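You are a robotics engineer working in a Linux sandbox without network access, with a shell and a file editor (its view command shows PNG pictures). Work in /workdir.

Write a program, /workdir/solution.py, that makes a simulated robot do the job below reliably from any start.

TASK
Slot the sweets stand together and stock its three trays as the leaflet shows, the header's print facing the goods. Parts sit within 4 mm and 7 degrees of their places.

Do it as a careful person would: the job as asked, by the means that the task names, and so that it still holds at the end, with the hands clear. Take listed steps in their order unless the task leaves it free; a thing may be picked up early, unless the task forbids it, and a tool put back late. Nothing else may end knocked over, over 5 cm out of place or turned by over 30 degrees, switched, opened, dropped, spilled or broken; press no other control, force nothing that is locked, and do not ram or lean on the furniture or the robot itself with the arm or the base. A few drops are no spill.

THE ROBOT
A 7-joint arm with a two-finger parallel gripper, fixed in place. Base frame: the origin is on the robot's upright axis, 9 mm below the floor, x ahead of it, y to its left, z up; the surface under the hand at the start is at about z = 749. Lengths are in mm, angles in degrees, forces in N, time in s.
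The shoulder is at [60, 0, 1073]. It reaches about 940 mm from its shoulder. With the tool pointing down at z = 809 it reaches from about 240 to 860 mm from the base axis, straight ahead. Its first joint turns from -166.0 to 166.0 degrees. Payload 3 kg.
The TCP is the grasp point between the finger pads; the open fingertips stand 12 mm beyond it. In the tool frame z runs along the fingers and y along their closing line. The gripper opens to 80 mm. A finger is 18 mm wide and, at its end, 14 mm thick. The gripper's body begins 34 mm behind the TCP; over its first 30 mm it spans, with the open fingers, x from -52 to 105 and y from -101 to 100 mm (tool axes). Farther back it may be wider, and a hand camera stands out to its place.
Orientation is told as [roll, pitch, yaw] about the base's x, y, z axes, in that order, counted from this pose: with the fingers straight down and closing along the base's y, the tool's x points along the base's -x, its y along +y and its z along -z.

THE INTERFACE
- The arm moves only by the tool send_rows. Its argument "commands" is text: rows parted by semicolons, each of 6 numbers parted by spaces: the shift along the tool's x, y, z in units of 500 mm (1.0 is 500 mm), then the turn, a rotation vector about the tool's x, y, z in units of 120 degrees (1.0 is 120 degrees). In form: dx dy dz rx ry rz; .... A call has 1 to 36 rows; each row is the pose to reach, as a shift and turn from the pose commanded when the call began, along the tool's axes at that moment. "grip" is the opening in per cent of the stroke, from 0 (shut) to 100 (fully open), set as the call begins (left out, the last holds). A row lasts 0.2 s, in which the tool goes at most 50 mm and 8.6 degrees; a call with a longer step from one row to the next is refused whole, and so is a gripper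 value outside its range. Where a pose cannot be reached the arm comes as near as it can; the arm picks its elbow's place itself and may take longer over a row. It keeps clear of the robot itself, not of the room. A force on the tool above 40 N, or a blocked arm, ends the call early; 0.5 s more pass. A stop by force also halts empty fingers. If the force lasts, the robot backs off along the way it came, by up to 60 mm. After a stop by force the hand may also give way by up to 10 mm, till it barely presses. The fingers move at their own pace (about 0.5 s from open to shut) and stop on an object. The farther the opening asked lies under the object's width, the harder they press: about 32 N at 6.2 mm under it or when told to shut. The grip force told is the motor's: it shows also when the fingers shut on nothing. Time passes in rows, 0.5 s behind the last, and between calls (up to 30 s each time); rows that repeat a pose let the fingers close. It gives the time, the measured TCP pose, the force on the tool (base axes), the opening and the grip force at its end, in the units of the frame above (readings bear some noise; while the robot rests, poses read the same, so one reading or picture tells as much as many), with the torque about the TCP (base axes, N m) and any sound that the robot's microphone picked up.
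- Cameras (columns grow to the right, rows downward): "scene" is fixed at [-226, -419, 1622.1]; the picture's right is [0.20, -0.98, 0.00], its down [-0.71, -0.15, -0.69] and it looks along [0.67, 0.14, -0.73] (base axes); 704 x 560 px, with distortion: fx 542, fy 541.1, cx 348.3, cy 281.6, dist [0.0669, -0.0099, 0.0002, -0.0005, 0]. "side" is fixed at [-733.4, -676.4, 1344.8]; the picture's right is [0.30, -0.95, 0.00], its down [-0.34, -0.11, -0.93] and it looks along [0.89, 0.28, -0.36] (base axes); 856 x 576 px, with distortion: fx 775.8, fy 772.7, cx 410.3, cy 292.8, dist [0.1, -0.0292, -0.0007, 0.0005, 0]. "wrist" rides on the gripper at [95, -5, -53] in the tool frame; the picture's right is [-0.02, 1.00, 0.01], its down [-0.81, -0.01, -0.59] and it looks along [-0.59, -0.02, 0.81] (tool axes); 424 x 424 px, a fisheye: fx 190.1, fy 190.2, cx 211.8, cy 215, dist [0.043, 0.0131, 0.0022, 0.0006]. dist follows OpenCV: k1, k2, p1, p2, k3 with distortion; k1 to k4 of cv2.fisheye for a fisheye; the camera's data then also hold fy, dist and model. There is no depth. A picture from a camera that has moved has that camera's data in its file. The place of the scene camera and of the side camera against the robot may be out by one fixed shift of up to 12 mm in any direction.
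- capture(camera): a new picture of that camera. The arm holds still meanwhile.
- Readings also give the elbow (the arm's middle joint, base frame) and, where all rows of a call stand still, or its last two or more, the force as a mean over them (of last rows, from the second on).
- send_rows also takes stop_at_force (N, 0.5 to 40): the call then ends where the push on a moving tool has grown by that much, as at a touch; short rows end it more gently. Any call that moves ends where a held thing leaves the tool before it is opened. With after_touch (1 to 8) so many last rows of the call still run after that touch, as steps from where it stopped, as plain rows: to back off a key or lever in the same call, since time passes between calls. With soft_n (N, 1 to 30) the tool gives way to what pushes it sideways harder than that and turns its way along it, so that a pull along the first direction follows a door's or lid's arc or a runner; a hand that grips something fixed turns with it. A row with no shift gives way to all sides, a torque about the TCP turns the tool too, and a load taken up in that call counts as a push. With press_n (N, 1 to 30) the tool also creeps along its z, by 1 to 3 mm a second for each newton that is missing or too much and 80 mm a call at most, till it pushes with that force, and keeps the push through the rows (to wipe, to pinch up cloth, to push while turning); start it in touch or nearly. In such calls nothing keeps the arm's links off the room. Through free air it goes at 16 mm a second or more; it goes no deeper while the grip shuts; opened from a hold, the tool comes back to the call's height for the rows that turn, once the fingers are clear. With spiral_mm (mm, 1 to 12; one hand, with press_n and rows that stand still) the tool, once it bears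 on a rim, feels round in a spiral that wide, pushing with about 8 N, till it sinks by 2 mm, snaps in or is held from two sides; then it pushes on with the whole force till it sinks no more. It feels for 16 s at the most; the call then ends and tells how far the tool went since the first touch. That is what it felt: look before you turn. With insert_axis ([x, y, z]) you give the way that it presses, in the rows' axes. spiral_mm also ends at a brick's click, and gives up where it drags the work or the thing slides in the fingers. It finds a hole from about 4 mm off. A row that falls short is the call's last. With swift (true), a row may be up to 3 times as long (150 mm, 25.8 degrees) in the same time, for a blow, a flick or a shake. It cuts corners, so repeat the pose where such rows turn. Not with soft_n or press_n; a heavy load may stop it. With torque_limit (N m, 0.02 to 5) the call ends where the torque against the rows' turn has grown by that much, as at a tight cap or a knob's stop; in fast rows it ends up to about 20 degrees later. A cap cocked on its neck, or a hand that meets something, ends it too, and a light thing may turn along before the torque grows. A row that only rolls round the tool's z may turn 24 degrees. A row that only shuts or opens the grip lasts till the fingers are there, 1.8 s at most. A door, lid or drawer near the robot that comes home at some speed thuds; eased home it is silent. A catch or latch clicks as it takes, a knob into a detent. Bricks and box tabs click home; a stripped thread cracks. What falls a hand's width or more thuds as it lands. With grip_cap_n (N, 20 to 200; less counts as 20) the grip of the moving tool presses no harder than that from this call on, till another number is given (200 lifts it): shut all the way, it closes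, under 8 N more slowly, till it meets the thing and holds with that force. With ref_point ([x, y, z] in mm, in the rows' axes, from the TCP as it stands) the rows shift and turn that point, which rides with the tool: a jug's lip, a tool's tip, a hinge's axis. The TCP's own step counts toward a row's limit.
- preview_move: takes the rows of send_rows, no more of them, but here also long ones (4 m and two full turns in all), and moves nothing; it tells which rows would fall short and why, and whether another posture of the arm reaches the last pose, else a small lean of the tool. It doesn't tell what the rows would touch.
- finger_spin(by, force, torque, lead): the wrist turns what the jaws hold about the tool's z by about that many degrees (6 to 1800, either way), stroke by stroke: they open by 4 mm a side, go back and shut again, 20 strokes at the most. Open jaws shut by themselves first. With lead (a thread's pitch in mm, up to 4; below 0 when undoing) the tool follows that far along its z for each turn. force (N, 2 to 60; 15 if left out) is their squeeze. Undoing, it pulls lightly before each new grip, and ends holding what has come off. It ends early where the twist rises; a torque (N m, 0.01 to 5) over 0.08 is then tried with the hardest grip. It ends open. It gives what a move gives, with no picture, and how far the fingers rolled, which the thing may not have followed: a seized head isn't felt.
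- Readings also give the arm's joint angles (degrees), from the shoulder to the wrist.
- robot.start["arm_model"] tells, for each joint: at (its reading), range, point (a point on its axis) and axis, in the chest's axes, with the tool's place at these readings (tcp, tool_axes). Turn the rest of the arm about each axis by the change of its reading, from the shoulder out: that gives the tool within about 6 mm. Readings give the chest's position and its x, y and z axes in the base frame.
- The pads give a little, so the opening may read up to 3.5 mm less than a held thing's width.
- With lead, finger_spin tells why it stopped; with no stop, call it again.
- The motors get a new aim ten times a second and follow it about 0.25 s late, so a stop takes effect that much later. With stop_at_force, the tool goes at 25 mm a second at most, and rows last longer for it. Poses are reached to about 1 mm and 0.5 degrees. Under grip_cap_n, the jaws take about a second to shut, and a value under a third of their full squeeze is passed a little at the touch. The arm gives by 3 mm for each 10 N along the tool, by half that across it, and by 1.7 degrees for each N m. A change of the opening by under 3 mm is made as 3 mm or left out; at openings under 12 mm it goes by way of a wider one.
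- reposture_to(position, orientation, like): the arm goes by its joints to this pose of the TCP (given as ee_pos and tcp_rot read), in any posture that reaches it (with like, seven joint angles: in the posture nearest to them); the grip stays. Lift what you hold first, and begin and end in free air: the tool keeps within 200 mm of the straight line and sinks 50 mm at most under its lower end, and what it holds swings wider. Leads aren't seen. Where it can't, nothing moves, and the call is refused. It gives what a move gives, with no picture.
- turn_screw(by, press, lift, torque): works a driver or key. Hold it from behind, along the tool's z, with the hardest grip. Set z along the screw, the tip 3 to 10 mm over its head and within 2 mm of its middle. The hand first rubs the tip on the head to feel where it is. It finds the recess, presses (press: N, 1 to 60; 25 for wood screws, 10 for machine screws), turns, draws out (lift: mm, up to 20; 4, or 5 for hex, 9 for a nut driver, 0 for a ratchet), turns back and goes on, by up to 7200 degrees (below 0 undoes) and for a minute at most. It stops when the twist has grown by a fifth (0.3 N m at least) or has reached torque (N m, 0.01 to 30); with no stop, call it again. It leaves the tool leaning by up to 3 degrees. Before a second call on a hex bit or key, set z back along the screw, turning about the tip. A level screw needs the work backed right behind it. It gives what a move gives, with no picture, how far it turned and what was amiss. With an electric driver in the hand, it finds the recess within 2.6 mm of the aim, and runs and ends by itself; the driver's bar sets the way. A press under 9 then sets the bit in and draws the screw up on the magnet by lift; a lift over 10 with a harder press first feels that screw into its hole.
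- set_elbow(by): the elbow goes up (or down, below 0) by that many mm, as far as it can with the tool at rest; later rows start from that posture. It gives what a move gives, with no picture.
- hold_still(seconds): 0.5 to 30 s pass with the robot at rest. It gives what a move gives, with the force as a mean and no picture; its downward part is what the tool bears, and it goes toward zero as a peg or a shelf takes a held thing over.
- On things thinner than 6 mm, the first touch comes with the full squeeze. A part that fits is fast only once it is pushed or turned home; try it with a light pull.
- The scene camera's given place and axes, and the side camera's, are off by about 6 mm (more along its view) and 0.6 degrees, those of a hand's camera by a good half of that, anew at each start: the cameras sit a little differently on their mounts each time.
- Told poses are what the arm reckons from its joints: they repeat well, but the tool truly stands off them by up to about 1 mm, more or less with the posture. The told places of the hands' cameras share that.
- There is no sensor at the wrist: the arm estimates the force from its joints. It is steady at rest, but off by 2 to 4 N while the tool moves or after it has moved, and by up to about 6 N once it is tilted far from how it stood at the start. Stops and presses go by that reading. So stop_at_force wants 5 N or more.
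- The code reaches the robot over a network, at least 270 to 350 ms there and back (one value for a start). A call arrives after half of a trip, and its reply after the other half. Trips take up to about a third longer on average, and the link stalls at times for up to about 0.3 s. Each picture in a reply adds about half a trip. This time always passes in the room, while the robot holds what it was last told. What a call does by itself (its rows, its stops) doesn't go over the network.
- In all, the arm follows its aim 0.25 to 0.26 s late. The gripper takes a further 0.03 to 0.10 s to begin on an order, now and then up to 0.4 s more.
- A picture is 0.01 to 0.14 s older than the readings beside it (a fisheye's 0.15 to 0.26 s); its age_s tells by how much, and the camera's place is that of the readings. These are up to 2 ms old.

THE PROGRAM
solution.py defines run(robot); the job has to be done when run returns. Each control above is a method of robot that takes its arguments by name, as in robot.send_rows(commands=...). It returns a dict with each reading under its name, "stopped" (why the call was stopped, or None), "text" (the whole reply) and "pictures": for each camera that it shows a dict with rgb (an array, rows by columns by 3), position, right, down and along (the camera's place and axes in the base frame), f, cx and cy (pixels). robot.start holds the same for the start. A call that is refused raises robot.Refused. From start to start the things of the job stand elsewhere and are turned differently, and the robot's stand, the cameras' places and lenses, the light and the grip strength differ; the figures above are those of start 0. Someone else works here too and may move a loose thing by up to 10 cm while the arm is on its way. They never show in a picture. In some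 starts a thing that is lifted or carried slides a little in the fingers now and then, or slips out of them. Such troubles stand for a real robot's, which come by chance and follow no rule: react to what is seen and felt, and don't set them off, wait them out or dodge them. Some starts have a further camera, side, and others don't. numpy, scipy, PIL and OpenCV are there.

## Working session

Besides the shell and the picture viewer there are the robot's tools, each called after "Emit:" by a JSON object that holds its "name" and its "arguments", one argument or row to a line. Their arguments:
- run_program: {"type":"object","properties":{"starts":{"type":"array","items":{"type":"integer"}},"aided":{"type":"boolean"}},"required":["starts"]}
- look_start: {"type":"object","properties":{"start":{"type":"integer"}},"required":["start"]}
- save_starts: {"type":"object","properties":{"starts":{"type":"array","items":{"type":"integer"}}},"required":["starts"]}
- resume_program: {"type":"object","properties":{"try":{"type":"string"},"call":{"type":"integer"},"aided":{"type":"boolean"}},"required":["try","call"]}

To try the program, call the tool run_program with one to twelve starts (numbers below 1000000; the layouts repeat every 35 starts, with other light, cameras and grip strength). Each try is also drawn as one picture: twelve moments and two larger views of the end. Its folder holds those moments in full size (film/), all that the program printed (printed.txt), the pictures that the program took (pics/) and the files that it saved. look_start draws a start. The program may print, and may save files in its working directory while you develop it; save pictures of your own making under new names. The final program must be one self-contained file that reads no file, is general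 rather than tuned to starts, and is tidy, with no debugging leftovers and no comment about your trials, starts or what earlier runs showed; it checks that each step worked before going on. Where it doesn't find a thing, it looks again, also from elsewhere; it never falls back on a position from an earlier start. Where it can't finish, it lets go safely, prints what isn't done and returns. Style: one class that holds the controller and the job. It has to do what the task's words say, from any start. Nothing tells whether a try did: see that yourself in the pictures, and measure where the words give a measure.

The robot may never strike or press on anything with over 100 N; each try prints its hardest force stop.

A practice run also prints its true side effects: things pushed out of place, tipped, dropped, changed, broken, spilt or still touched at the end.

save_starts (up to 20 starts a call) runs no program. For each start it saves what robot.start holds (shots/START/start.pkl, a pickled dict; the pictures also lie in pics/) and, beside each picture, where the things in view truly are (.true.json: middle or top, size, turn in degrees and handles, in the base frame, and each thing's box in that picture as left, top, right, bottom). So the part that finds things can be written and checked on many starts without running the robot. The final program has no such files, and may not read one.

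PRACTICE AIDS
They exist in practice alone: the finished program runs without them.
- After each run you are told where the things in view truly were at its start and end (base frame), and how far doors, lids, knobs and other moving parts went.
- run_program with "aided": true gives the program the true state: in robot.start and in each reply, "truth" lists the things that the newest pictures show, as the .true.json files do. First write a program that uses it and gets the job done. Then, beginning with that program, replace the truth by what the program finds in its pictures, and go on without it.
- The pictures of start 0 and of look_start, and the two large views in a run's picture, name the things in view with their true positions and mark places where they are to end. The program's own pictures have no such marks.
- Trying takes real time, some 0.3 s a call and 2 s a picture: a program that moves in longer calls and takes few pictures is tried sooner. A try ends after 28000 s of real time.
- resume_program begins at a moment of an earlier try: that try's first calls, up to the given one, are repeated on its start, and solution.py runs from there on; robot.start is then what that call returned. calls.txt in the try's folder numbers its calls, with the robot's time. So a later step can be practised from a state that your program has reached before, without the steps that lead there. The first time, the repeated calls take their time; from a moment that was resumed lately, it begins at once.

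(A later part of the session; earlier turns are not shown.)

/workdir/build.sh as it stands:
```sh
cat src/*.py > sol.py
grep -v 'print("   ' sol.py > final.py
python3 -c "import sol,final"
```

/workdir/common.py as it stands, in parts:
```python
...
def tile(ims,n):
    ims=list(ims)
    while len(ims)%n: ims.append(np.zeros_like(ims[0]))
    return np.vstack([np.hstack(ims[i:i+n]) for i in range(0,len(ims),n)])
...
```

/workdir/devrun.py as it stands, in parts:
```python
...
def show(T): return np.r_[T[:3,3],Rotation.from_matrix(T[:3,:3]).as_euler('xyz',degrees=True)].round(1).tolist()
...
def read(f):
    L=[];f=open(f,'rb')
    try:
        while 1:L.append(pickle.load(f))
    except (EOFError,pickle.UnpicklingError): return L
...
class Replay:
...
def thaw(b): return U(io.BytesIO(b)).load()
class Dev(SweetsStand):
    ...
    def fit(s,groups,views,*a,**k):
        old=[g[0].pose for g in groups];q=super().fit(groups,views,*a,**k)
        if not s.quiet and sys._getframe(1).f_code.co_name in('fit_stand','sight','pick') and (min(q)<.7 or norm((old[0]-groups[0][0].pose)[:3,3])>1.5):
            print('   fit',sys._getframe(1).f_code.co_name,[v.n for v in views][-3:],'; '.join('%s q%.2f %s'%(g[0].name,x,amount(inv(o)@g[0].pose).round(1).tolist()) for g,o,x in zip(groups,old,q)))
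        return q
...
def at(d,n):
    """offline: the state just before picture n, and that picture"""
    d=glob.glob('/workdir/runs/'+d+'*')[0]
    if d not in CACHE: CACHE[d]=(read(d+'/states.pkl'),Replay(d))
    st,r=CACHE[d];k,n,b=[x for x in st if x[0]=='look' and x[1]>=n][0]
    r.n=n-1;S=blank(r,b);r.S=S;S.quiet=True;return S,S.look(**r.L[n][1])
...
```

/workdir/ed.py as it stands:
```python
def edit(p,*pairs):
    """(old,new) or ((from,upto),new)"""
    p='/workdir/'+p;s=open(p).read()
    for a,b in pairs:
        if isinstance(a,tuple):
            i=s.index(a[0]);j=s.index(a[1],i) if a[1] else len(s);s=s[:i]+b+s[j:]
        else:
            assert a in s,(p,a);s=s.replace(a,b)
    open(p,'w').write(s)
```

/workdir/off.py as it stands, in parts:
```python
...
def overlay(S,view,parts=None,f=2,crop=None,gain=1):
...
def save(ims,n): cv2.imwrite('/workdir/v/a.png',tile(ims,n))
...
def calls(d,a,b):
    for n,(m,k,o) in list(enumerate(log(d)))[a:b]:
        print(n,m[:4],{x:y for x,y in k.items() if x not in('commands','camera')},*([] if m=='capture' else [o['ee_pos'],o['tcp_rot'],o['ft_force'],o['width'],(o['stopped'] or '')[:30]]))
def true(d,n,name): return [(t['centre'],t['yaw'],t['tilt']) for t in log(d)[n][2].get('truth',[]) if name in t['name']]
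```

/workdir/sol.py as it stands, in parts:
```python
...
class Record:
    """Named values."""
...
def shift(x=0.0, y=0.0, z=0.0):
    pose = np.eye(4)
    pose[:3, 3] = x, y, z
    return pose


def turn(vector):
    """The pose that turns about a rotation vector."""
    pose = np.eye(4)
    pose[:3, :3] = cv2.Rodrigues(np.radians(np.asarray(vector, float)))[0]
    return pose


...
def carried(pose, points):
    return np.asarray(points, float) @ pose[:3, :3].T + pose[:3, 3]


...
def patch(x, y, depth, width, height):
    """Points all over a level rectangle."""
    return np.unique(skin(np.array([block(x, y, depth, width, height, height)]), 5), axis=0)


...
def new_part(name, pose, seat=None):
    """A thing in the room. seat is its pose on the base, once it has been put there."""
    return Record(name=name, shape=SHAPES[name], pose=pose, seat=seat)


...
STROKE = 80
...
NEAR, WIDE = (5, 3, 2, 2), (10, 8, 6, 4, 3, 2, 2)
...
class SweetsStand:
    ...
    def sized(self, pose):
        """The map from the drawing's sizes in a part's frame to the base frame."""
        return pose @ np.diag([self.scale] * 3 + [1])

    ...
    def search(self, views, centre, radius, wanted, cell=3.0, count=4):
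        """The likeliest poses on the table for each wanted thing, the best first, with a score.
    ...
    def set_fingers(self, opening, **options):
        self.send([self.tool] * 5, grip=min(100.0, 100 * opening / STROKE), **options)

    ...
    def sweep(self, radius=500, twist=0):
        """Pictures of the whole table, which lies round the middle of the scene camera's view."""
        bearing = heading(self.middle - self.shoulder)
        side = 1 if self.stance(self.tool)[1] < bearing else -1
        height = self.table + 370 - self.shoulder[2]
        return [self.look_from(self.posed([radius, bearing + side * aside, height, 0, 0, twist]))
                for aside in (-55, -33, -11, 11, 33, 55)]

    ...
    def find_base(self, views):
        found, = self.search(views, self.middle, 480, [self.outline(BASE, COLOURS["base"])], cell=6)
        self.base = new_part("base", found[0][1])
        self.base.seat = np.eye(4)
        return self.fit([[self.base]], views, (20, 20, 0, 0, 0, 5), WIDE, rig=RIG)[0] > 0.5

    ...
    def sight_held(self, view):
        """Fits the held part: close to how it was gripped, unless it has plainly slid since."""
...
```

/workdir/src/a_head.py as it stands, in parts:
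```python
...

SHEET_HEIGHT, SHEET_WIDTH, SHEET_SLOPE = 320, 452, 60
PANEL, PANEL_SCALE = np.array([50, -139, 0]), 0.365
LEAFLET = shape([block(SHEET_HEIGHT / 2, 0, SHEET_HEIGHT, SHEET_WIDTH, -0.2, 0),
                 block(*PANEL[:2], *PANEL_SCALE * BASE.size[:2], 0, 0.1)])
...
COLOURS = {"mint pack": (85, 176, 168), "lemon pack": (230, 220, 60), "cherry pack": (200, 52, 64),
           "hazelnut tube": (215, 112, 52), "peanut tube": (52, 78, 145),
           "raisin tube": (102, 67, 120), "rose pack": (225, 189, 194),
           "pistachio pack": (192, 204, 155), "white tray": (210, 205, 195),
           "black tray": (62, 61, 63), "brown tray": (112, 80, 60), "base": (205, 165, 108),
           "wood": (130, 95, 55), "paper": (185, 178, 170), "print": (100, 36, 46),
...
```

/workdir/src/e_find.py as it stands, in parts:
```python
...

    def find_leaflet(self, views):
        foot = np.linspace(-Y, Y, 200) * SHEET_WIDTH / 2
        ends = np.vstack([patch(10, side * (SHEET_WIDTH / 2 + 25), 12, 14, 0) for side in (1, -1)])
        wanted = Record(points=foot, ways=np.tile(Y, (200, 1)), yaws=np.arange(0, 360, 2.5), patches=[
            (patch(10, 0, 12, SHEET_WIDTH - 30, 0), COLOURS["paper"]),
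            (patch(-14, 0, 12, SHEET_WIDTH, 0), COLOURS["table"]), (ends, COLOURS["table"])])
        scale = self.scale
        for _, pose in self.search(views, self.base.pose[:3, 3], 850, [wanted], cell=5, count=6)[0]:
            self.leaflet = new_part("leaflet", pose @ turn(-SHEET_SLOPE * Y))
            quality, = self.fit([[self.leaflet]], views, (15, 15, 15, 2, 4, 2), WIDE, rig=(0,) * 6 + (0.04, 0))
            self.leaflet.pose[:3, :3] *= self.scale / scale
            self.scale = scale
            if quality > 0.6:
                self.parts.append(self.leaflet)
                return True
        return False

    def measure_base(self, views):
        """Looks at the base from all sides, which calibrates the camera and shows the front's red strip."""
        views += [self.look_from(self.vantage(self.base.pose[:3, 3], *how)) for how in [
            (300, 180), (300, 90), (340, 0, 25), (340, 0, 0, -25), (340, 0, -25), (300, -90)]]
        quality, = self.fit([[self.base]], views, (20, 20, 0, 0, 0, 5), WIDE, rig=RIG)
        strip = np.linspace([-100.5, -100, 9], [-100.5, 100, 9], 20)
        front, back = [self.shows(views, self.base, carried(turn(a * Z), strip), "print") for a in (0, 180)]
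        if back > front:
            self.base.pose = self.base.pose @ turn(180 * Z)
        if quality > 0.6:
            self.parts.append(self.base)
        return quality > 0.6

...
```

```bash
cd /workdir && ls runs | tail -20; for d in runs/029_start*; do echo "## $d"; cut -c1-200 $d/out.txt | head -48; done
```

```text
026_start31
026_start32
026_start33
026_start34
027_start33
028_start175
028_start176
028_start177
028_start178
028_start179
028_start180
028_start181
028_start182
028_start183
028_start184
029_start175
029_start178
029_start179
029_start183
029_start184
## runs/029_start175
   print -0.63 -0.35
== surveyed @42 t=107 cpu=32
   effort 82
   draw [-19.   5.   0.   0.   0. -22.] 53
   plan header cost 16.7 open 18/10 rise 0.0 [0.0, 57.2, 86.7, 0.0, -20.0, -90.0] [827.0, -17.0, -232.0, 10.0, -17.0, 30.0]
   width 3.7 3.8 27.4
   plan cherry pack cost 11.4 open 18/10 rise 0.0 [0.0, 0.0, 41.4, 0.0, 0.0, 90.0] [793.0, -22.0, -282.0, -0.0, 0.0, 137.0]
   width 20.7 20.1 18.3
  !62 [0.0, 0.1, 1.0] ['stopped in row 13: F']
ASIDE cherry pack True
== side board @64 t=166 cpu=35
   plan side board cost 20.0 open 6/10 rise 0.0 [21.9, 0.0, 80.1, 0.0, -26.0, 0.0] [863.0, -11.0, -239.0, 1.0, -26.0, 2.0]
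GONE [('rack', [879.0, -196.0])] 69
Setback: things have moved round the side board
FOUND True []
   effort 46
== side board @79 t=200 cpu=38
   plan side board cost 20.0 open 6/10 rise 0.0 [21.9, 0.0, 80.1, 0.0, -26.0, 0.0] [863.0, -11.0, -239.0, 1.0, -26.0, 2.0]
   fit pick [83] side board q0.65 [0.4, 0.1, 0.0, -0.0, 0.0, -0.0]
   width 5.3 5.7 27.6
   SLID 92 [0.6, 0.5, 1.3, -0.0, 11.9, 0.0]
   gate [0 0] [0. 0.] True [-0.8 -0.4 -5.6] 4.7
   off [ 0.5 -0.1  5.1 -0.1 -0.7  0.2] [-1.7, 2.5, 19.6]
   ends [6.4 4.2]
   press 1.9 [ 491.  -36. -269.   -0.    0.  -10.] [ 0.5 -0.8  0.3] [-2.3, 2.0, 15.9]
   sits side board [0.38 0.39 0.43 0.45] [ 0.9  0.6 12.4] [2.  0.5]
Setback: the side board does not sit right
GONE [('side board', [505.0, -337.0])] 119
FOUND True []
== side board @119 t=284 cpu=41
   plan side board cost 26.1 open 6/10 rise 0.0 [21.9, 0.0, 83.9, 0.0, -26.0, 0.0] [864.0, -13.0, -235.0, 3.0, -26.0, 4.0]
   fit pick [123] side board q0.62 [0.6, -0.2, 0.0, -1.5, 0.0, 0.2]
   width 5.1 5.7 27.5
   SLID 129 [-0.7, 0.6, -1.4, 0.0, 5.7, 0.2]
   SLID 132 [0.4, 1.1, 0.7, -0.2, 2.4, -0.1]
  !133 [0.6, 1.9, 3.0] ['stopped in row 5: F']
   gate [0 0] [0. 0.] False [-0.3  2.9  6.5] stop
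   SLID 135 [1.7, -0.4, 2.5, 0.1, 12.2, -0.0]
  !136 [0.0, 2.7, 5.0] ['out of reach, approached as far as the arm can: row 8 (row 8: joint 6 at its end (1 is at the shoulder); short by 3.0 mm and 2.0 degrees)']
   gate [0 0] [0. 0.] False [-3.4  2.1  3.8] 5.0
   SLID 138 [0.1, -0.2, 0.1, -0.2, 2.4, -0.0]
  !139 [0.7, 1.6, 0.8] ['out of reach, approached as far as the arm can: row 3 (row 3: joint 6 at its end (1 is at the shoulder); short by 4.0 mm and 2.0 degrees)']
   gate [0 0] [-0.3  0.5] False [-7.7  0.3 11.1] 0.8
  !142 [0.6, 1.0, 0.4] ['out of reach, approached as far as the arm can: row 4 (row 4: joint 6 at its end (1 is at the shoulder); short by 4.0 mm and 1.0 degrees)']
   gate [0 0] [ 0. -1.] False [-5.3  1.3 18.3] 0.4
  !145 [2.1, 0.4, -0.2] ['out of reach, approached as far as the arm can: row 5 (row 5: joint 6 at its end (1 is at the shoulder); short by 4.0 mm and 1.0 degrees)']
   gate [0 0] [0.4 1. ] False [-3.2  1.8 22.2] -0.2
   SLID 147 [-1.5, -0.4, -1.5, 0.1, 1.3, -0.1]
## runs/029_start178
UNWIND [-99.3, -16.2, 81.3, 135.4, -8.9, 56.2, 24.2]
   print -0.65 0.0
== surveyed @42 t=108 cpu=27
   effort 28
== side board @42 t=108 cpu=30
   plan side board cost 12.7 open 12/10 rise 0.0 [76.2, 0.0, 170.1, 0.0, 0.0, 0.0] [687.0, -5.0, -166.0, -0.0, 0.0, 59.0]
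   width 5.7 5.9 31.7
   gate [0 0] [0. 0.] True [-2.1 -0.2 -5. ] 4.7
   off [-0.7 -0.1  0.8 -0.4  0.3 -0.3] [0.0, -0.3, -0.5]
   press 2.6 [ 544.  -25. -285.   -0.    0.  167.] [ 0.7 -0.  -0. ] [-6.0, 3.2, 15.0]
   sits side board [0.99 0.61 0.77 0.56] [-0.8  0.1 -0. ] [0.6 0. ]
== side board @71 t=175 cpu=33
   plan side board cost 11.2 open 18/10 rise 0.0 [19.8, 0.0, 83.1, 0.0, -20.0, 0.0] [629.0, -8.0, -253.0, 18.0, -9.0, 62.0]
   width 5.7 5.9 32.0
   gate [0 0] [0. 0.] False [-1.3  0.4 -3.4] 9.9
   gate [0 0] [0. 0.] True [-0.9  0.3 -6.9] 1.7
   off [-0.6  0.2  0.3 -0.2  0.   0.2] [-0.5, 0.3, 2.6]
   press 2.9 [ 548.  -51. -285.   -0.    0.  191.] [0.  0.3 0.4] [-3.3, 2.8, 13.9]
   sits side board [0.98 0.61 0.84 0.59] [-0.4  0.1 -0. ] [0.7 0. ]
   sits side board [0.97 0.62 0.78 0.57] [-0.7  0.1  0. ] [-0.1 -0. ]
stocked
== END @102 t=241 cpu=36
## runs/029_start179
   print -0.42 0.08
== surveyed @40 t=97 cpu=27
   effort 52
   plan mint pack cost 4.0 open 18/10 rise 0.0 [0.0, 0.0, 43.9, 0.0, 0.0, -90.0] [745.0, 39.0, -283.0, -0.0, 0.0, 14.0]
   width 21.5 21.0 16.8
ASIDE mint pack True
== side board @52 t=125 cpu=30
   plan side board cost 19.9 open 18/10 rise 0.0 [76.7, 0.0, 169.3, 0.0, 15.0, 90.0] [808.0, 86.0, -153.0, -11.0, -10.0, 134.0]
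   width 26.0 25.9 27.7
   gate [0 0] [0. 0.] True [-0.1  1.2 -4.9] 4.8
   off [-0.6  0.6  0.1 -0.1  0.6 -0.3] [1.4, 0.6, 9.0]
   press 8.1 [ 462.   52. -271.   -0.    0.  -44.] [-0.4  1.2  0.1] [-5.2, -2.7, 17.2]
   sits side board [0.98 0.53 0.77 0.6 ] [-0.2  0.9 -0. ] [ 1. -0.]
== side board @80 t=190 cpu=32
   plan side board cost 17.0 open 6/10 rise 0.0 [19.9, 0.0, 87.6, 0.0, -20.0, 0.0] [795.0, 81.0, -234.0, 15.0, -13.0, 49.0]
   width 5.8 6.0 27.7
   gate [0 0] [0. 0.] True [ 0.1  0.1 -6.3] 3.9
   off [ 0.5  0.6 -0.1 -0.1 -0.2 -0.1] [-1.0, -3.0, 9.8]
   press 16.9 [ 653.   68. -269.  -12.  -21.  -31.] [0.4 1.  0.3] [-1.6, -1.5, 14.3]
   sits side board [1.01 0.5  0.9  0.57] [-0.1  0.1  0. ] [-0.1 -0. ]
   sits side board [0.98 0.53 0.75 0.62] [-0.1  0.7 -0. ] [ 1.1 -0. ]
stocked
== END @108 t=252 cpu=35
## runs/029_start183
UNWIND [-72.7, -17.5, 99.7, 128.5, -8.0, 56.4, 22.0]
   print -0.59 0.0
Setback: cannot make out the order of the goods
UNWIND [-37.3, 9.8, 68.3, 126.1, -35.8, 65.3, 42.2]
   print -0.59 0.0
== surveyed @129 t=306 cpu=57
   effort 33
== side board @129 t=306 cpu=60
   plan side board cost 13.1 open 6/10 rise 0.0 [20.0, 0.0, 83.9, 0.0, -20.0, 0.0] [751.0, 26.0, -247.0, 11.0, -17.0, 33.0]
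   width 5.7 6.0 26.9
   gate [0 0] [0. 0.] True [-0.2 -0.8 -6.4] 5.2
   off [ 0.1 -1.2  3.3  0.2  0.  -0.5] [-4.9, -2.6, 17.5]
   SLID 149 [-0.5, 0.2, -1.3, -0.0, 3.9, 0.2]
   ends [-0.3 12. ]
Setback: the side board has caught on the rim
FOUND True []
   gate [0 0] [0. 0.] True [ 0.2 -0.  -7. ] 3.1
   off [ 0.3 -0.   0.3  0.2  0.1  0.2] [0.4, 0.6, 2.2]
   press 5.6 [ 593.   21. -280.   -0.    0.  166.] [0.3 0.4 0.7] [-3.6, -0.9, 16.4]
   sits side board [1.   0.61 0.69 0.57] [-0.  -0.2 -0. ] [0.1 0. ]
== side board @182 t=424 cpu=65
   plan side board cost 15.0 open 11/10 rise 0.0 [20.0, 0.0, 87.9, 0.0, -20.0, 0.0] [771.0, 24.0, -243.0, 12.0, -16.0, 36.0]
   width 5.7 6.0 26.9
   SLID 193 [0.0, 0.0, 0.1, 0.0, 0.3, 0.0]
   gate [0 0] [0. 0.] True [-0.  -0.3 -6.9] 2.4
   off [ 0.2 -0.7  0.2 -0.3  0.1  0.1] [-0.2, 1.2, 2.8]
   press 2.9 [ 585.   -3. -280.   -0.    0.  190.] [ 0.4 -0.2  0.9] [-5.8, -0.2, 15.8]
   sits side board [1.   0.51 0.65 0.55] [-0.1 -0.3  0. ] [-0.  0.]
   sits side board [1.03 0.62 0.68 0.59] [-0.1 -0.2 -0. ] [0.1 0. ]
stocked
== END @211 t=489 cpu=69
## runs/029_start184
   print -0.6 0.0
UNWIND [30.8, 20.1, 60.5, 97.8, -18.2, 72.6, -48.2]
Setback: cannot make out the order of the goods
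   print -0.57 0.0
UNWIND [27.2, 23.0, 65.7, 97.5, -21.6, 73.5, -46.1]
Setback: cannot make out the order of the goods
   print -0.58 0.0
UNWIND [8.9, 20.4, 60.5, 97.6, -18.2, 72.9, -48.1]
Setback: cannot make out the order of the goods
   print -0.58 0.0
Setback: cannot make out the order of the goods
   print -0.58 0.0
UNWIND [6.7, 22.3, 63.8, 97.2, -20.7, 73.8, -46.7]
Setback: cannot make out the order of the goods
   print -0.58 0.0
UNWIND [30.3, 20.6, 61.3, 97.7, -18.8, 72.9, -47.6]
Setback: cannot make out the order of the goods
   print -0.59 0.0
Setback: cannot make out the order of the goods
   print -0.58 0.0
UNWIND [7.1, 21.4, 63.0, 97.7, -19.9, 73.1, -47.1]
Setback: cannot make out the order of the goods
   print -0.58 0.0
UNWIND [50.0, 22.7, 64.7, 97.2, -21.1, 73.8, -46.5]
Setback: cannot make out the order of the goods
   print -0.58 0.0
UNWIND [31.2, 20.4, 60.2, 97.4, -18.3, 73.2, -48.0]
Setback: cannot make out the order of the goods
   print -0.6 0.0
UNWIND [26.8, 23.0, 66.2, 97.7, -21.7, 73.5, -46.0]
Setback: cannot make out the order of the goods
== END @950 t=2065 cpu=313
```

```bash
cd /workdir && cat > t10.py <<'E'
from off import *
import sys
def trial(d):
    r=Replay(glob.glob('runs/'+d+'*')[0]);S=Dev(r);r.S=S
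    S.set_fingers(STROKE);views=S.sweep();S.parts=[]
    S.find_base(views)
    foot = np.linspace(-Y, Y, 200) * SHEET_WIDTH / 2
    ends = np.vstack([patch(10, side * (SHEET_WIDTH / 2 + 25), 12, 14, 0) for side in (1, -1)])
    wanted = Record(points=foot, ways=np.tile(Y, (200, 1)), yaws=np.arange(0, 360, 2.5), patches=[
            (patch(10, 0, 12, SHEET_WIDTH - 30, 0), COLOURS["paper"]),
            (patch(-14, 0, 12, SHEET_WIDTH, 0), COLOURS["table"]), (ends, COLOURS["table"])])
    scale=S.scale;print(d,'scale',scale)
    ims=[]
    for k,(sc,pose0) in enumerate(S.search(views, S.base.pose[:3, 3], 850, [wanted], cell=5, count=6)[0]):
      for dy in (0,30,-30,60,-60)[:5 if k==0 else 1]:
        pose=pose0@shift(y=dy)
        L=new_part("leaflet", pose @ turn(-SHEET_SLOPE * Y))
        q,=S.fit([[L]], views, (15, 15, 15, 2, 4, 2), WIDE, rig=(0,) * 6 + (0.04, 0))
        print('  ',round(sc,2),dy,show(pose),round(q,2),round(S.scale/scale,3),show(L.pose))
        L.pose[:3,:3]*=S.scale/scale;S.scale=scale
        if k==0 and dy==0: ims=[overlay(S,v,[L],f=1) for v in views]
    return ims
ims=[]
for d in sys.argv[1:]: ims+=trial(d)
save(ims,3)
E
python3 t10.py 029_start183 029_start184
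```

```text
029_start183 scale 0.9912211452780487
   0.1 0 [810.4, -341.7, 738.0, 0.0, 0.0, 7.5] 0.62 1.04 [821.7, -341.2, 730.0, 6.5, -58.8, 8.0]
   0.1 30 [806.5, -311.9, 738.0, 0.0, 0.0, 7.5] 0.9 0.889 [802.6, -313.2, 742.6, -0.7, -60.5, 9.5]
   0.1 -30 [814.3, -371.4, 738.0, 0.0, 0.0, 7.5] 0.46 1.07 [813.4, -386.0, 744.3, 1.0, -58.9, 9.0]
   0.1 60 [802.6, -282.2, 738.0, 0.0, 0.0, 7.5] 0.54 0.996 [791.4, -292.5, 750.9, 4.3, -59.7, 7.4]
   0.1 -60 [818.2, -401.2, 738.0, 0.0, 0.0, 7.5] 0.49 1.045 [821.2, -421.7, 742.1, 2.4, -65.4, 8.1]
   0.1 0 [800.4, -281.7, 738.0, 0.0, 0.0, 7.5] 0.53 0.996 [791.4, -292.5, 751.0, 4.2, -59.5, 7.5]
   0.09 0 [785.4, -211.7, 738.0, 0.0, 0.0, 10.0] 0.53 0.914 [785.3, -217.3, 744.5, -0.2, -57.0, 9.3]
   0.09 0 [385.4, 448.3, 738.0, 0.0, 0.0, 22.5] 0.28 0.912 [384.6, 434.8, 778.8, 5.0, -56.3, 18.1]
   0.08 0 [375.4, 473.3, 738.0, 0.0, 0.0, 20.0] 0.31 1.041 [375.3, 482.8, 728.9, 6.2, -63.9, 13.0]
   0.08 0 [435.4, 463.3, 738.0, 0.0, 0.0, -157.5] 0.25 0.928 [423.2, 472.9, 765.7, -9.1, -59.1, -148.8]
029_start184 scale 0.9916981521857361
   0.41 0 [795.0, 283.7, 738.8, 0.0, 0.0, 55.0] 0.6 1.005 [798.6, 279.0, 741.8, 0.1, -60.1, 55.7]
   0.41 30 [770.4, 300.9, 738.8, 0.0, 0.0, 55.0] 0.47 0.93 [763.4, 301.5, 743.2, 2.3, -58.9, 54.5]
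   0.41 -30 [819.5, 266.5, 738.8, 0.0, 0.0, 55.0] 0.41 1.029 [831.2, 256.2, 742.7, -1.7, -54.9, 56.4]
   0.41 60 [745.8, 318.1, 738.8, 0.0, 0.0, 55.0] 0.39 0.997 [743.4, 305.2, 752.3, 5.0, -58.6, 53.8]
   0.41 -60 [844.1, 249.3, 738.8, 0.0, 0.0, 55.0] 0.39 1.114 [851.3, 244.7, 740.4, 0.1, -65.8, 55.7]
   0.38 0 [760.0, 308.7, 738.8, 0.0, 0.0, 55.0] 0.42 1.055 [748.7, 299.2, 755.7, 12.5, -54.3, 50.8]
   0.33 0 [780.0, 298.7, 738.8, 0.0, 0.0, 55.0] 0.93 0.878 [775.3, 296.7, 740.2, 1.2, -60.1, 55.3]
   0.33 0 [815.0, 268.7, 738.8, 0.0, 0.0, 55.0] 0.46 1.093 [827.3, 262.9, 738.4, -5.0, -60.9, 57.7]
   0.31 0 [740.0, 318.7, 738.8, 0.0, 0.0, 55.0] 0.38 0.994 [745.0, 306.4, 750.8, 4.3, -58.6, 53.9]
   0.21 0 [835.0, 258.7, 738.8, 0.0, 0.0, 57.5] 0.37 1.023 [831.2, 256.9, 742.1, -0.6, -59.4, 56.1]
```

View /workdir/v/a.png

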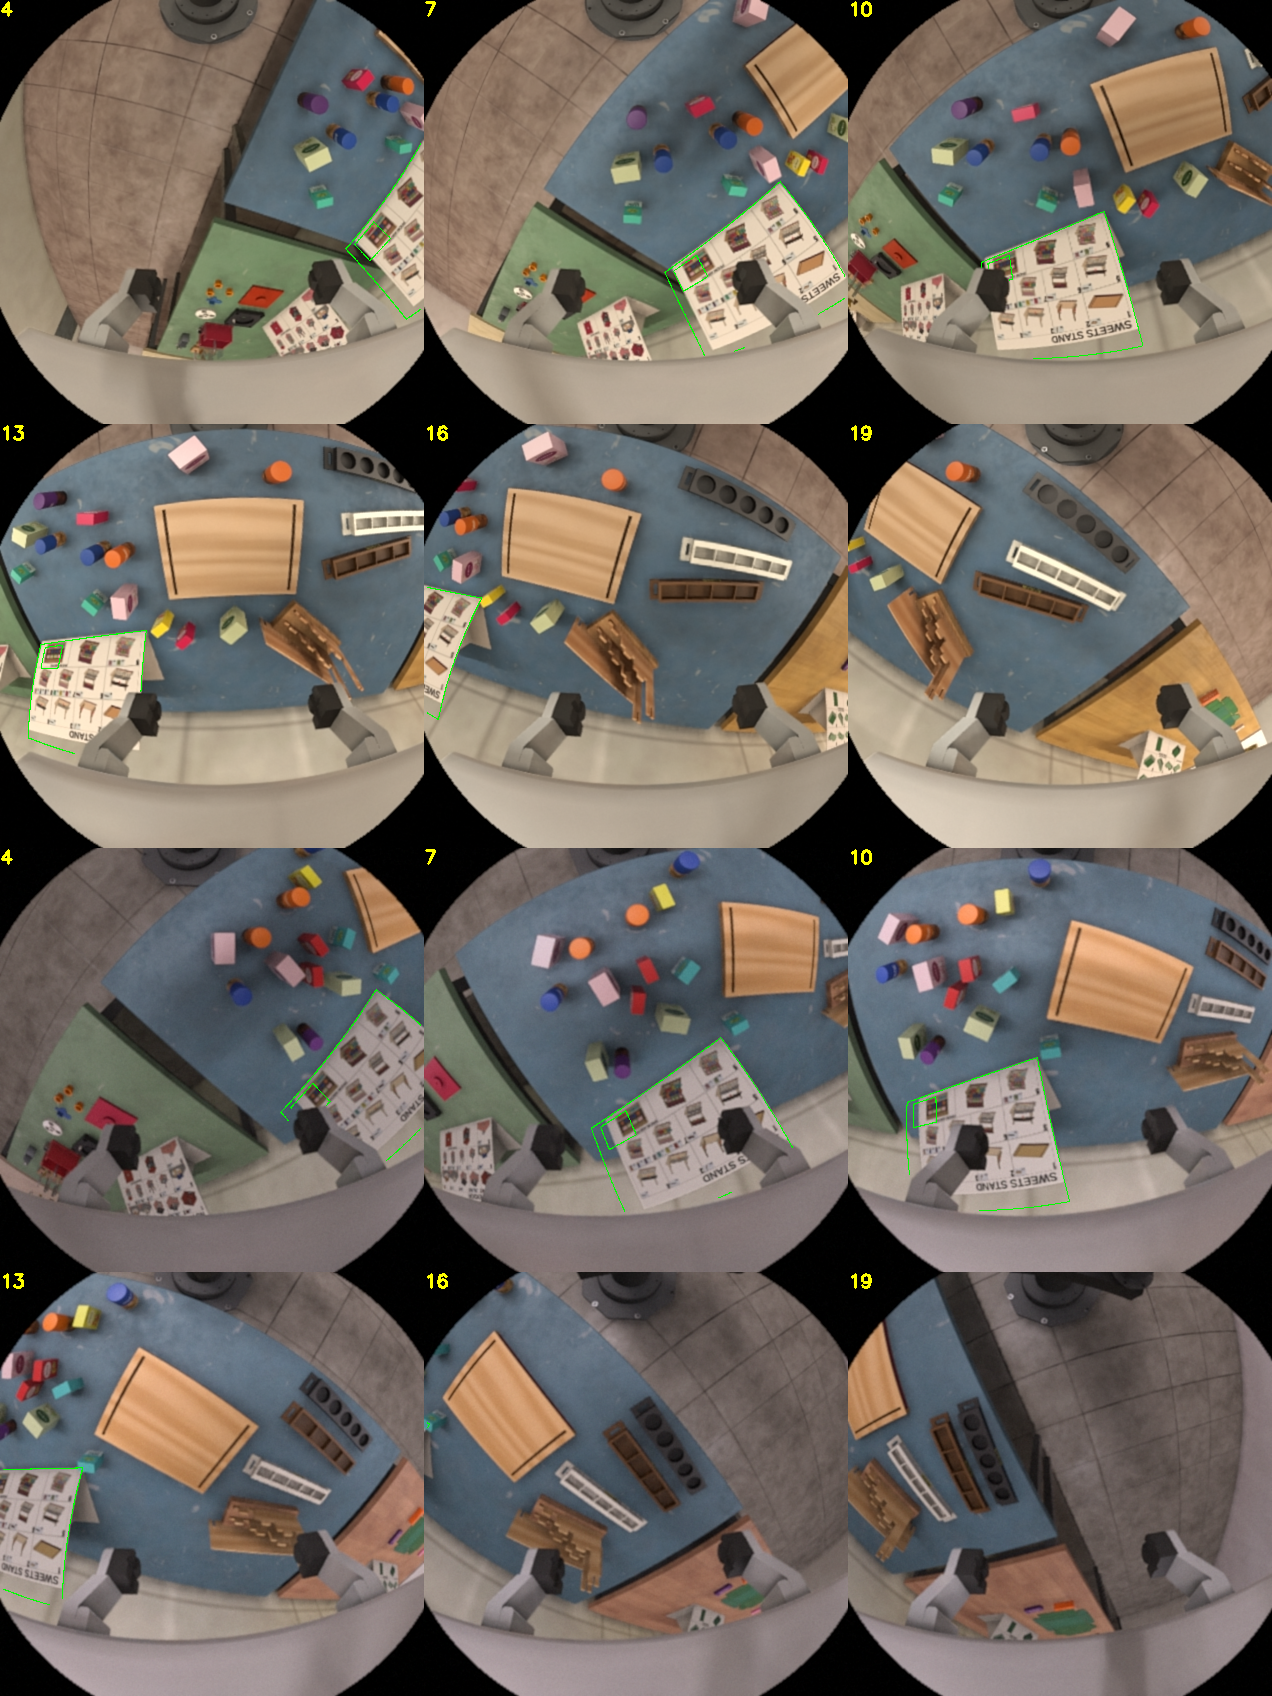

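```bash
cd /workdir && cat > t11.py <<'E'
from off import *
for d in sorted(glob.glob('runs/0[12]*_start*')):
    if not os.path.exists(d+'/states.pkl') or d<'runs/018': continue
    try:
        st=[x for x in read(d+'/states.pkl') if x[0]=='mark']
        s=thaw(st[0][2])
        print(d[5:],round(s['scale'],3),round(s['scale']*norm(s['leaflet'].pose[:3,0]),3),end=' | ')
    except Exception as e: pass
E
python3 t11.py
```

```text
018_start10 0.928 0.867 | 018_start11 0.987 0.872 | 018_start12 0.943 0.885 | 018_start4 0.996 0.938 | 018_start8 0.998 0.929 | 018_start9 0.997 0.874 | 019_start10 0.928 0.867 | 019_start11 0.986 0.872 | 019_start13 0.94 0.922 | 019_start14 0.965 0.964 | 019_start15 0.927 0.952 | 019_start8 0.998 0.957 | 020_start13 0.94 0.922 | 021_start14 0.965 0.964 | 022_start16 0.939 0.911 | 022_start17 0.945 0.91 | 022_start18 0.931 0.923 | 022_start19 0.941 0.968 | 022_start20 0.968 0.981 | 022_start21 0.96 0.913 | 022_start22 0.947 0.974 | 022_start23 0.953 0.87 | 022_start24 0.981 1.028 | 022_start25 0.992 0.881 | 024_start16 0.939 0.911 | 025_start18 0.931 0.923 | 026_start26 0.943 0.906 | 026_start27 0.926 0.903 | 026_start28 0.965 0.989 | 026_start29 0.988 0.894 | 026_start30 0.969 0.864 | 026_start31 0.998 0.999 | 026_start32 0.99 0.943 | 026_start33 0.976 0.911 | 026_start34 0.925 0.955 | 027_start33 0.976 0.911 | 029_start175 0.953 0.89 | 029_start178 0.989 0.957 | 029_start179 0.996 0.945 | 029_start183 0.999 0.903 | 029_start184 0.996 0.939 | 
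```

```bash
cd /workdir && python3 - <<'E'
from ed import edit
edit('src/e_find.py',(('    def find_leaflet','    def measure_base'),'''    def find_leaflet(self, views):
        """Finds the sheet by its lower edge. Its size is its own, and is kept in its pose."""
        scale, tries = self.scale, []
        for size in SHEET_SIZES / scale:
            width = SHEET_WIDTH * size
            ends = np.vstack([patch(10, side * (width / 2 + 25), 12, 14, 0) for side in (1, -1)])
            wanted = Record(points=np.linspace(-Y, Y, 200) * width / 2, ways=np.tile(Y, (200, 1)),
                            yaws=np.arange(0, 360, 2.5), patches=[
                                (patch(10, 0, 12, width - 30, 0), COLOURS["paper"]),
                                (patch(-14, 0, 12, width, 0), COLOURS["table"]), (ends, COLOURS["table"])])
            for _, pose in self.search(views, self.base.pose[:3, 3], 850, [wanted], cell=5, count=6)[0]:
                self.scale = scale * size
                sheet = new_part("leaflet", pose @ turn(-SHEET_SLOPE * Y))
                quality, = self.fit([[sheet]], views, (15, 15, 15, 2, 4, 2), WIDE, rig=(0,) * 6 + (0.04, 0))
                sheet.pose[:3, :3] *= self.scale / scale
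                self.scale = scale
                tries.append((quality, sheet))
        quality, self.leaflet = max(tries, key=lambda one: one[0])
        print("   sheet", round(quality, 2))
        if quality > 0.65:
            self.parts.append(self.leaflet)
        return quality > 0.65

'''))
edit('src/a_head.py',('SHEET_HEIGHT, SHEET_WIDTH, SHEET_SLOPE = 320, 452, 60\n','SHEET_HEIGHT, SHEET_WIDTH, SHEET_SLOPE = 320, 452, 60\nSHEET_SIZES = np.array([0.88, 0.96])\n'))
E
sh build.sh
cat > t10.py <<'E'
from off import *
import sys,contextlib,io
from multiprocessing import Pool
def trial(d):
  try:
    r=Replay(d);S=Dev(r);r.S=S
    S.set_fingers(STROKE);views=S.sweep();S.parts=[]
    S.find_base(views);t=time.process_time();b=io.StringIO()
    with contextlib.redirect_stdout(b): ok=S.find_leaflet(views)
    t=time.process_time()-t
    s=thaw([x for x in read(d+'/states.pkl') if x[0]=='mark'][0][2])
    return '%s %s %.3f old %.3f %s %.0fs'%(d[5:],b.getvalue().split()[-1],S.scale*norm(S.leaflet.pose[:3,0]),s['scale']*norm(s['leaflet'].pose[:3,0]),(S.leaflet.pose-s['leaflet'].pose)[:3,3].round(),t)
  except BaseException as e: return d+repr(e)
D=[d for d in sorted(glob.glob('runs/0[12]*_start*')) if os.path.exists(d+'/states.pkl') and d[5:8] in('018','019','022','026','029')]
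cv2.setNumThreads(1)
print(os.cpu_count())
for d in D: print(trial(d),flush=True)
E
timeout 570 python3 t10.py 2>&1 | grep -v UNWIND
```

```text
2
018_start10 0.94 0.865 old 0.867 [-2. -2.  0.] 8s
018_start11 0.98 0.863 old 0.872 [-1. -7.  2.] 8s
018_start12 0.93 0.883 old 0.885 [ 1. -8.  2.] 8s
018_start4 0.94 0.937 old 0.938 [ 2. -2.  3.] 8s
018_start8 0.94 0.910 old 0.929 [  0. -10.   0.] 9s
018_start9 0.93 0.868 old 0.874 [ 1. -6.  4.] 9s
019_start10 0.92 0.866 old 0.867 [-3. -3.  1.] 9s
019_start11 0.96 0.864 old 0.872 [-2. -7.  3.] 9s
019_start13 0.96 0.930 old 0.922 [ 7.  0. -5.] 9s
019_start14 0.9 0.968 old 0.964 [ 7. -5. -2.] 10s
019_start15 0.96 0.957 old 0.952 [ 6. -2. -5.] 10s
019_start8 0.94 0.906 old 0.957 [-5. -7.  9.] 9s
022_start16 0.94 0.919 old 0.911 [ 8.  7. -6.] 10s
022_start17 0.86 0.913 old 0.910 [ 4. -5. -2.] 11s
022_start18 0.93 0.999 old 0.923 [  6.   8. -21.] 10s
022_start19 0.93 0.963 old 0.968 [-4. -2.  4.] 10s
022_start20 0.89 0.980 old 0.981 [-2. -1. -0.] 9s
022_start21 0.91 0.914 old 0.913 [ 1.  1. -2.] 10s
022_start22 0.86 0.970 old 0.974 [-1.  2.  3.] 10s
022_start23 0.9 0.868 old 0.870 [-1.  0.  1.] 9s
022_start24 0.96 0.977 old 1.028 [ 1. -8. 11.] 9s
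022_start25 0.85 0.888 old 0.881 [ 4. -1. -8.] 10s
026_start26 0.96 0.907 old 0.906 [ 5. -1.  3.] 10s
026_start27 0.97 0.906 old 0.903 [ 8. -3. -6.] 9s
026_start28 0.93 0.987 old 0.989 [-1. -1. -1.] 9s
026_start29 0.9 0.882 old 0.894 [-9. -1.  7.] 9s
026_start30 0.88 0.875 old 0.864 [-1.  2. -1.] 9s
026_start31 0.93 0.987 old 0.999 [-9. -6.  3.] 10s
026_start32 0.92 0.937 old 0.943 [-1. -4.  9.] 9s
026_start33 0.9 0.917 old 0.911 [ 2. -2.  1.] 10s
026_start34 0.95 0.987 old 0.955 [  5.   2. -11.] 9s
029_start175 0.88 0.885 old 0.890 [-7.  2.  2.] 9s
029_start178 0.91 0.960 old 0.957 [-4. -2.  3.] 9s
029_start179 0.94 0.942 old 0.945 [-3. -0. -1.] 9s
029_start183 0.9 0.881 old 0.903 [-8.  1.  3.] 9s
029_start184 0.91 0.850 old 0.939 [-22.   8.   8.] 9s
```

```bash
cd /workdir && python3 - <<'E'
from off import *
calls('029_start183',138,175)
print(true('029_start183',149,'board'))
E
grep -h -B3 -A2 "ends" runs/02[2-9]*/out.txt | cut -c1-150 | head -100
```

```text
138 send {} [531.6, 197.8, 910.7] [0.0, -19.9, -172.4] [1.6, 1.2, -0.3] 5.7 
139 send {} [532.9, 197.5, 911.7] [0.0, -19.9, -172.5] [1.0, 1.4, -0.5] 5.7 
140 set_ {'by': 150} [533.0, 198.0, 912.0] [0.1, -19.9, -172.4] [1.6, 0.9, -0.5] 5.7 
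141 send {} [532.4, 197.9, 859.5] [-0.1, -20.4, -172.7] [1.0, 0.7, 0.4] 5.7 
142 capt {}
143 send {} [524.9, 196.5, 858.9] [-0.1, -20.4, -172.7] [2.5, 0.5, -0.8] 5.7 
144 send {'stop_at_force': 9} [523.0, 196.4, 843.9] [-0.1, -20.4, -172.7] [0.5, 0.1, 0.5] 5.7 
145 capt {}
146 send {'stop_at_force': 15.0} [524.2, 197.7, 833.4] [0.0, -20.1, -172.7] [-1.5, -1.1, 5.2] 5.7 
147 send {'stop_at_force': 10} [524.1, 198.2, 829.2] [0.1, -20.2, -172.9] [0.5, -0.9, 1.8] 5.7 stopped in row 6: the force on
148 send {'stop_at_force': 22} [524.0, 198.5, 829.2] [0.2, -20.2, -173.0] [-4.9, -2.6, 17.5] 5.7 
149 capt {}
150 send {} [524.0, 197.8, 848.3] [0.1, -20.2, -172.8] [0.6, 0.9, -2.0] 5.7 
151 send {} [526.2, 192.1, 990.5] [0.0, -0.1, 113.2] [0.8, -0.4, -0.2] 5.7 
152 send {} [526.2, 192.1, 990.5] [0.0, -0.1, 113.2] [0.8, -0.3, -0.3] 5.7 
153 capt {}
154 send {} [518.4, 196.6, 990.9] [0.1, 0.2, 23.4] [0.6, -0.5, -0.6] 5.7 
155 send {} [517.8, 195.4, 991.2] [0.1, -0.2, 22.8] [0.3, -0.3, -1.7] 5.7 
156 capt {}
157 send {} [519.7, 202.5, 991.1] [0.0, -0.2, -47.0] [-0.1, -0.3, -0.4] 5.7 
158 send {} [519.7, 202.3, 989.8] [0.0, -0.2, -47.0] [-0.4, -0.2, -0.1] 5.7 
159 capt {}
160 send {} [530.2, 201.2, 925.4] [16.0, -4.1, 110.6] [1.0, 0.4, -0.2] 5.7 
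161 send {} [536.8, 199.2, 909.8] [-0.1, -23.8, -173.4] [0.2, 1.2, 0.1] 5.7 
162 set_ {'by': 150} [537.1, 199.1, 909.2] [-0.1, -23.8, -173.5] [0.6, 1.1, -0.5] 5.7 
163 send {} [537.3, 199.4, 858.5] [-0.1, -23.8, -173.0] [-0.9, 0.6, 0.5] 5.7 
164 capt {}
165 send {} [528.8, 198.5, 858.6] [0.1, -24.6, -173.1] [1.5, 1.1, -0.1] 5.7 
166 send {'stop_at_force': 9} [529.2, 198.8, 842.7] [0.1, -24.0, -173.0] [1.0, 1.5, 1.0] 5.7 
167 capt {}
168 send {'stop_at_force': 15.0} [528.1, 198.6, 831.5] [0.1, -23.9, -173.0] [0.1, 1.9, 3.1] 5.7 
169 send {'stop_at_force': 10} [528.0, 198.6, 824.8] [0.1, -23.9, -173.0] [0.4, 0.6, 2.2] 5.7 stopped in row 6: the force on
170 send {'grip': np.float64(19.98995645174632)} [528.0, 198.5, 824.8] [0.1, -23.9, -173.0] [1.1, 0.6, 1.6] 15.7 
171 send {} [528.0, 198.6, 869.6] [0.1, -23.9, -173.0] [0.3, 0.8, -2.0] 15.7 
172 send {} [615.1, 208.1, 840.1] [0.0, -0.2, -173.2] [-0.2, -0.1, 0.0] 15.7 
173 send {} [615.5, 209.6, 823.7] [0.0, -0.2, -173.2] [-0.4, -1.1, 1.5] 15.7 
174 send {'grip': 0.0} [615.4, 209.5, 823.8] [0.3, 0.2, -173.2] [-0.4, -0.6, 1.2] 0.0 
[([543.0, 200.0, 837.0], 97.0, 4), ([755.0, 295.0, 833.0], -31.0, 0)]
   gate [0 0] [0. 0.] True [ 0.6  0.3 -4.1] 6.8
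   off [ 0.9  0.1  4.5 -0.1 -0.5 -0.1] [-2.3, -1.7, 16.3]
   SLID 53 [-0.0, 0.1, -0.0, -0.0, 3.3, 0.1]
   ends [1.3 9.5]
   press 7.9 [ 497.   22. -286.   -0.    0.    4.] [-0.1  0.  -0. ] [-8.1, -3.7, 18.9]
   sits side board [0.96 0.5  0.86 0.6 ] [ 0.2  0.2 -0. ] [ 1.5 -0. ]
--
   gate [122  25] [0. 0.] True [ 0.4  0.  -4.6] 2.7
   gate [-122   25] [0. 0.] True [ 0.5 -0.3 -5.2] 2.5
   off [ 1.8  2.3  4.   0.8 -0.1  0.1] [-3.2, -1.9, 15.1]
   ends [6.1 2.3]
   sits header [1.   0.31 0.31 0.32] [ 1.   0.9 -0. ] [0.  0.1]
   sits brown tray [1.03 0.89 0.86 0.62] [ 0.4  0.9 -0. ] [ 0. -0.]
--
   gate [0 0] [0. 0.] True [-0.1 -0.  -3.8] 1.2
  !385 [0.6, -0.7, 1.2] ['stopped in row 7: F']
   off [ 0.1  1.1 11.1  0.1 -0.2  0. ] [0.6, -0.7, 1.2]
   ends [10.6 10.5]
   sits raisin tube [1.01 0.7  0.7  0.68] [-0.   0.8  0. ] [-0.   0.1]
== peanut tube @389 t=868 cpu=113
--
   gate [0 0] [-0.7  0.7] True [-1.2  0.2 -4. ] 6.2
   off [-0.5  0.5  3.5 -0.  -0.2  0.3] [-1.0, 3.3, 15.6]
   SLID 142 [0.1, 0.1, 0.1, -0.0, 3.9, -0.1]
   ends [-0.3 12.3]
Setback: the side board has caught on the rim
FOUND True []
--
   SLID 92 [0.6, 0.5, 1.3, -0.0, 11.9, 0.0]
   gate [0 0] [0. 0.] True [-0.8 -0.4 -5.6] 4.7
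   off [ 0.5 -0.1  5.1 -0.1 -0.7  0.2] [-1.7, 2.5, 19.6]
   ends [6.4 4.2]
   press 1.9 [ 491.  -36. -269.   -0.    0.  -10.] [ 0.5 -0.8  0.3] [-2.3, 2.0, 15.9]
   sits side board [0.38 0.39 0.43 0.45] [ 0.9  0.6 12.4] [2.  0.5]
--
   gate [0 0] [0. 0.] True [-0.2 -0.8 -6.4] 5.2
   off [ 0.1 -1.2  3.3  0.2  0.  -0.5] [-4.9, -2.6, 17.5]
   SLID 149 [-0.5, 0.2, -1.3, -0.0, 3.9, 0.2]
   ends [-0.3 12. ]
Setback: the side board has caught on the rim
FOUND True []
```

```bash
cd /workdir && python3 - <<'E'
from off import *
d='029_start175'
calls(d,82,100);calls(d,122,137)
ims=[]
for n in (83,92,95,99,123,129,132,135):
    S,v=at(d,n)
    if S.held: S.sight_held(v)
    p=S.held
    print(v.n,true(d,v.n,'board'),p and (carried(S.sized(p.pose),[0,0,90]).round(1),show(p.pose)[3:]))
    ims.append(overlay(S,v,f=1,gain=1.2))
save(ims,4)
E
```

```text
82 send {} [906.5, -166.5, 883.2] [-0.5, -25.8, -9.0] [0.8, 0.2, 0.2] 12.5 
83 capt {}
84 send {'stop_at_force': 9} [906.5, -166.4, 833.6] [-0.5, -25.8, -9.0] [1.4, 0.3, 0.8] 12.5 
85 send {'grip': 0.0, 'grip_cap_n': 200} [906.6, -166.4, 833.9] [-0.5, -25.9, -9.0] [1.1, 0.5, 0.9] 5.3 
86 send {} [906.6, -166.2, 859.4] [-0.5, -25.8, -9.0] [1.0, 1.4, -1.0] 5.3 
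87 send {} [513.3, -346.6, 915.6] [0.3, -25.9, -45.8] [1.7, -0.1, -0.2] 5.3 
88 send {} [512.9, -345.9, 866.3] [0.0, -26.4, -45.6] [1.5, -0.4, -0.3] 5.3 
89 capt {}
90 send {} [518.8, -352.1, 865.9] [-0.2, -25.5, -46.1] [0.9, 0.3, 0.4] 5.3 
91 send {'stop_at_force': 9} [518.6, -351.8, 851.1] [0.2, -25.8, -46.4] [1.1, 0.6, -0.3] 5.3 
92 capt {}
93 send {'stop_at_force': 15.0} [517.4, -350.8, 842.3] [-0.4, -37.7, -45.6] [1.9, -0.1, 4.7] 5.3 
94 send {'stop_at_force': 10} [517.1, -350.2, 840.4] [-0.3, -38.3, -45.6] [0.9, 0.7, 2.3] 5.3 stopped in row 5: the force on
95 send {'stop_at_force': 22} [517.5, -350.9, 840.0] [-0.1, -38.5, -45.7] [-1.7, 2.5, 19.6] 5.3 
96 capt {}
97 send {'grip': np.float64(19.64753388883287)} [517.3, -350.8, 840.0] [-0.1, -38.5, -45.7] [1.7, -0.1, 0.6] 15.2 
98 send {} [517.2, -350.9, 875.9] [-0.2, -37.8, -45.7] [2.0, 0.8, 0.9] 15.2 
99 send {} [456.9, -288.2, 851.0] [-0.2, -0.2, -46.0] [1.9, -0.5, 0.2] 15.2 
122 send {} [900.2, -201.2, 883.7] [1.3, -25.9, -9.6] [2.4, 0.2, -0.3] 12.1 
123 capt {}
124 send {'stop_at_force': 9} [899.9, -199.3, 838.0] [-0.5, -25.7, -8.8] [1.1, 0.5, 0.4] 12.1 
125 send {'grip': 0.0, 'grip_cap_n': 200} [899.9, -199.1, 837.7] [-0.4, -25.7, -8.8] [1.0, 0.6, 0.4] 5.1 
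126 send {} [899.9, -199.1, 862.7] [-0.4, -25.7, -8.8] [1.4, -0.4, -0.5] 5.1 
127 send {} [512.6, -345.2, 921.0] [0.3, -25.5, -45.8] [1.9, 1.2, 0.7] 5.1 
128 send {} [513.3, -347.5, 870.2] [0.1, -25.8, -45.8] [2.7, 1.6, 0.2] 5.1 
129 capt {}
130 send {} [515.1, -353.3, 868.8] [0.0, -31.4, -45.7] [3.2, 1.7, -0.2] 5.1 
131 send {'stop_at_force': 9} [516.2, -354.6, 856.3] [-0.1, -31.7, -45.8] [1.4, 1.1, 7.1] 5.1 
132 capt {}
133 send {'stop_at_force': 15.0} [515.9, -357.6, 856.0] [0.0, -33.5, -45.4] [0.6, 1.9, 3.0] 5.1 stopped in row 5: the force on
134 send {} [516.0, -357.7, 855.8] [0.0, -33.5, -45.4] [1.2, 1.0, 6.5] 5.1 
135 capt {}
136 send {'stop_at_force': 15.0} [515.8, -361.5, 855.5] [-0.4, -43.5, -44.4] [0.0, 2.7, 5.0] 5.1 
83 [([895.0, -164.0, 840.0], -99.0, 0), ([890.0, -197.0, 840.0], -99.0, 0)] None
   SLID 92 [0.6, 0.5, 1.3, -0.0, 11.9, 0.0]
92 [([510.0, -343.0, 857.0], -136.0, 0), ([890.0, -197.0, 840.0], -99.0, 0)] (array([ 504.9, -336.8,  860.4]), [0.3, 12.0, -46.2])
96 [([509.0, -342.0, 846.0], -136.0, 5), ([890.0, -197.0, 840.0], -99.0, 0)] (array([ 502.3, -335. ,  844.5]), [-0.1, -0.7, -45.8])
106 [([507.0, -344.0, 846.0], -136.0, 5), ([890.0, -197.0, 840.0], -99.0, 0)] None
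123 [([507.0, -344.0, 846.0], -136.0, 5), ([890.0, -197.0, 840.0], -99.0, 0)] None
   SLID 129 [-0.7, 0.6, -1.4, 0.0, 5.7, 0.2]
129 [([504.0, -346.0, 846.0], -136.0, 5), ([506.0, -340.0, 872.0], -136.0, 2)] (array([ 498.8, -331.6,  875.8]), [0.2, 5.6, -45.9])
   SLID 132 [0.4, 1.1, 0.7, -0.2, 2.4, -0.1]
132 [([505.0, -351.0, 846.0], -135.0, 5), ([509.0, -347.0, 858.0], -135.0, 4)] (array([ 502.3, -337.9,  860. ]), [0.2, 2.0, -45.8])
   SLID 135 [1.7, -0.4, 2.5, 0.1, 12.2, -0.0]
135 [([505.0, -356.0, 846.0], -135.0, 5), ([509.0, -351.0, 857.0], -135.0, 4)] (array([ 502.3, -342.1,  860.6]), [0.1, 12.5, -45.4])
```

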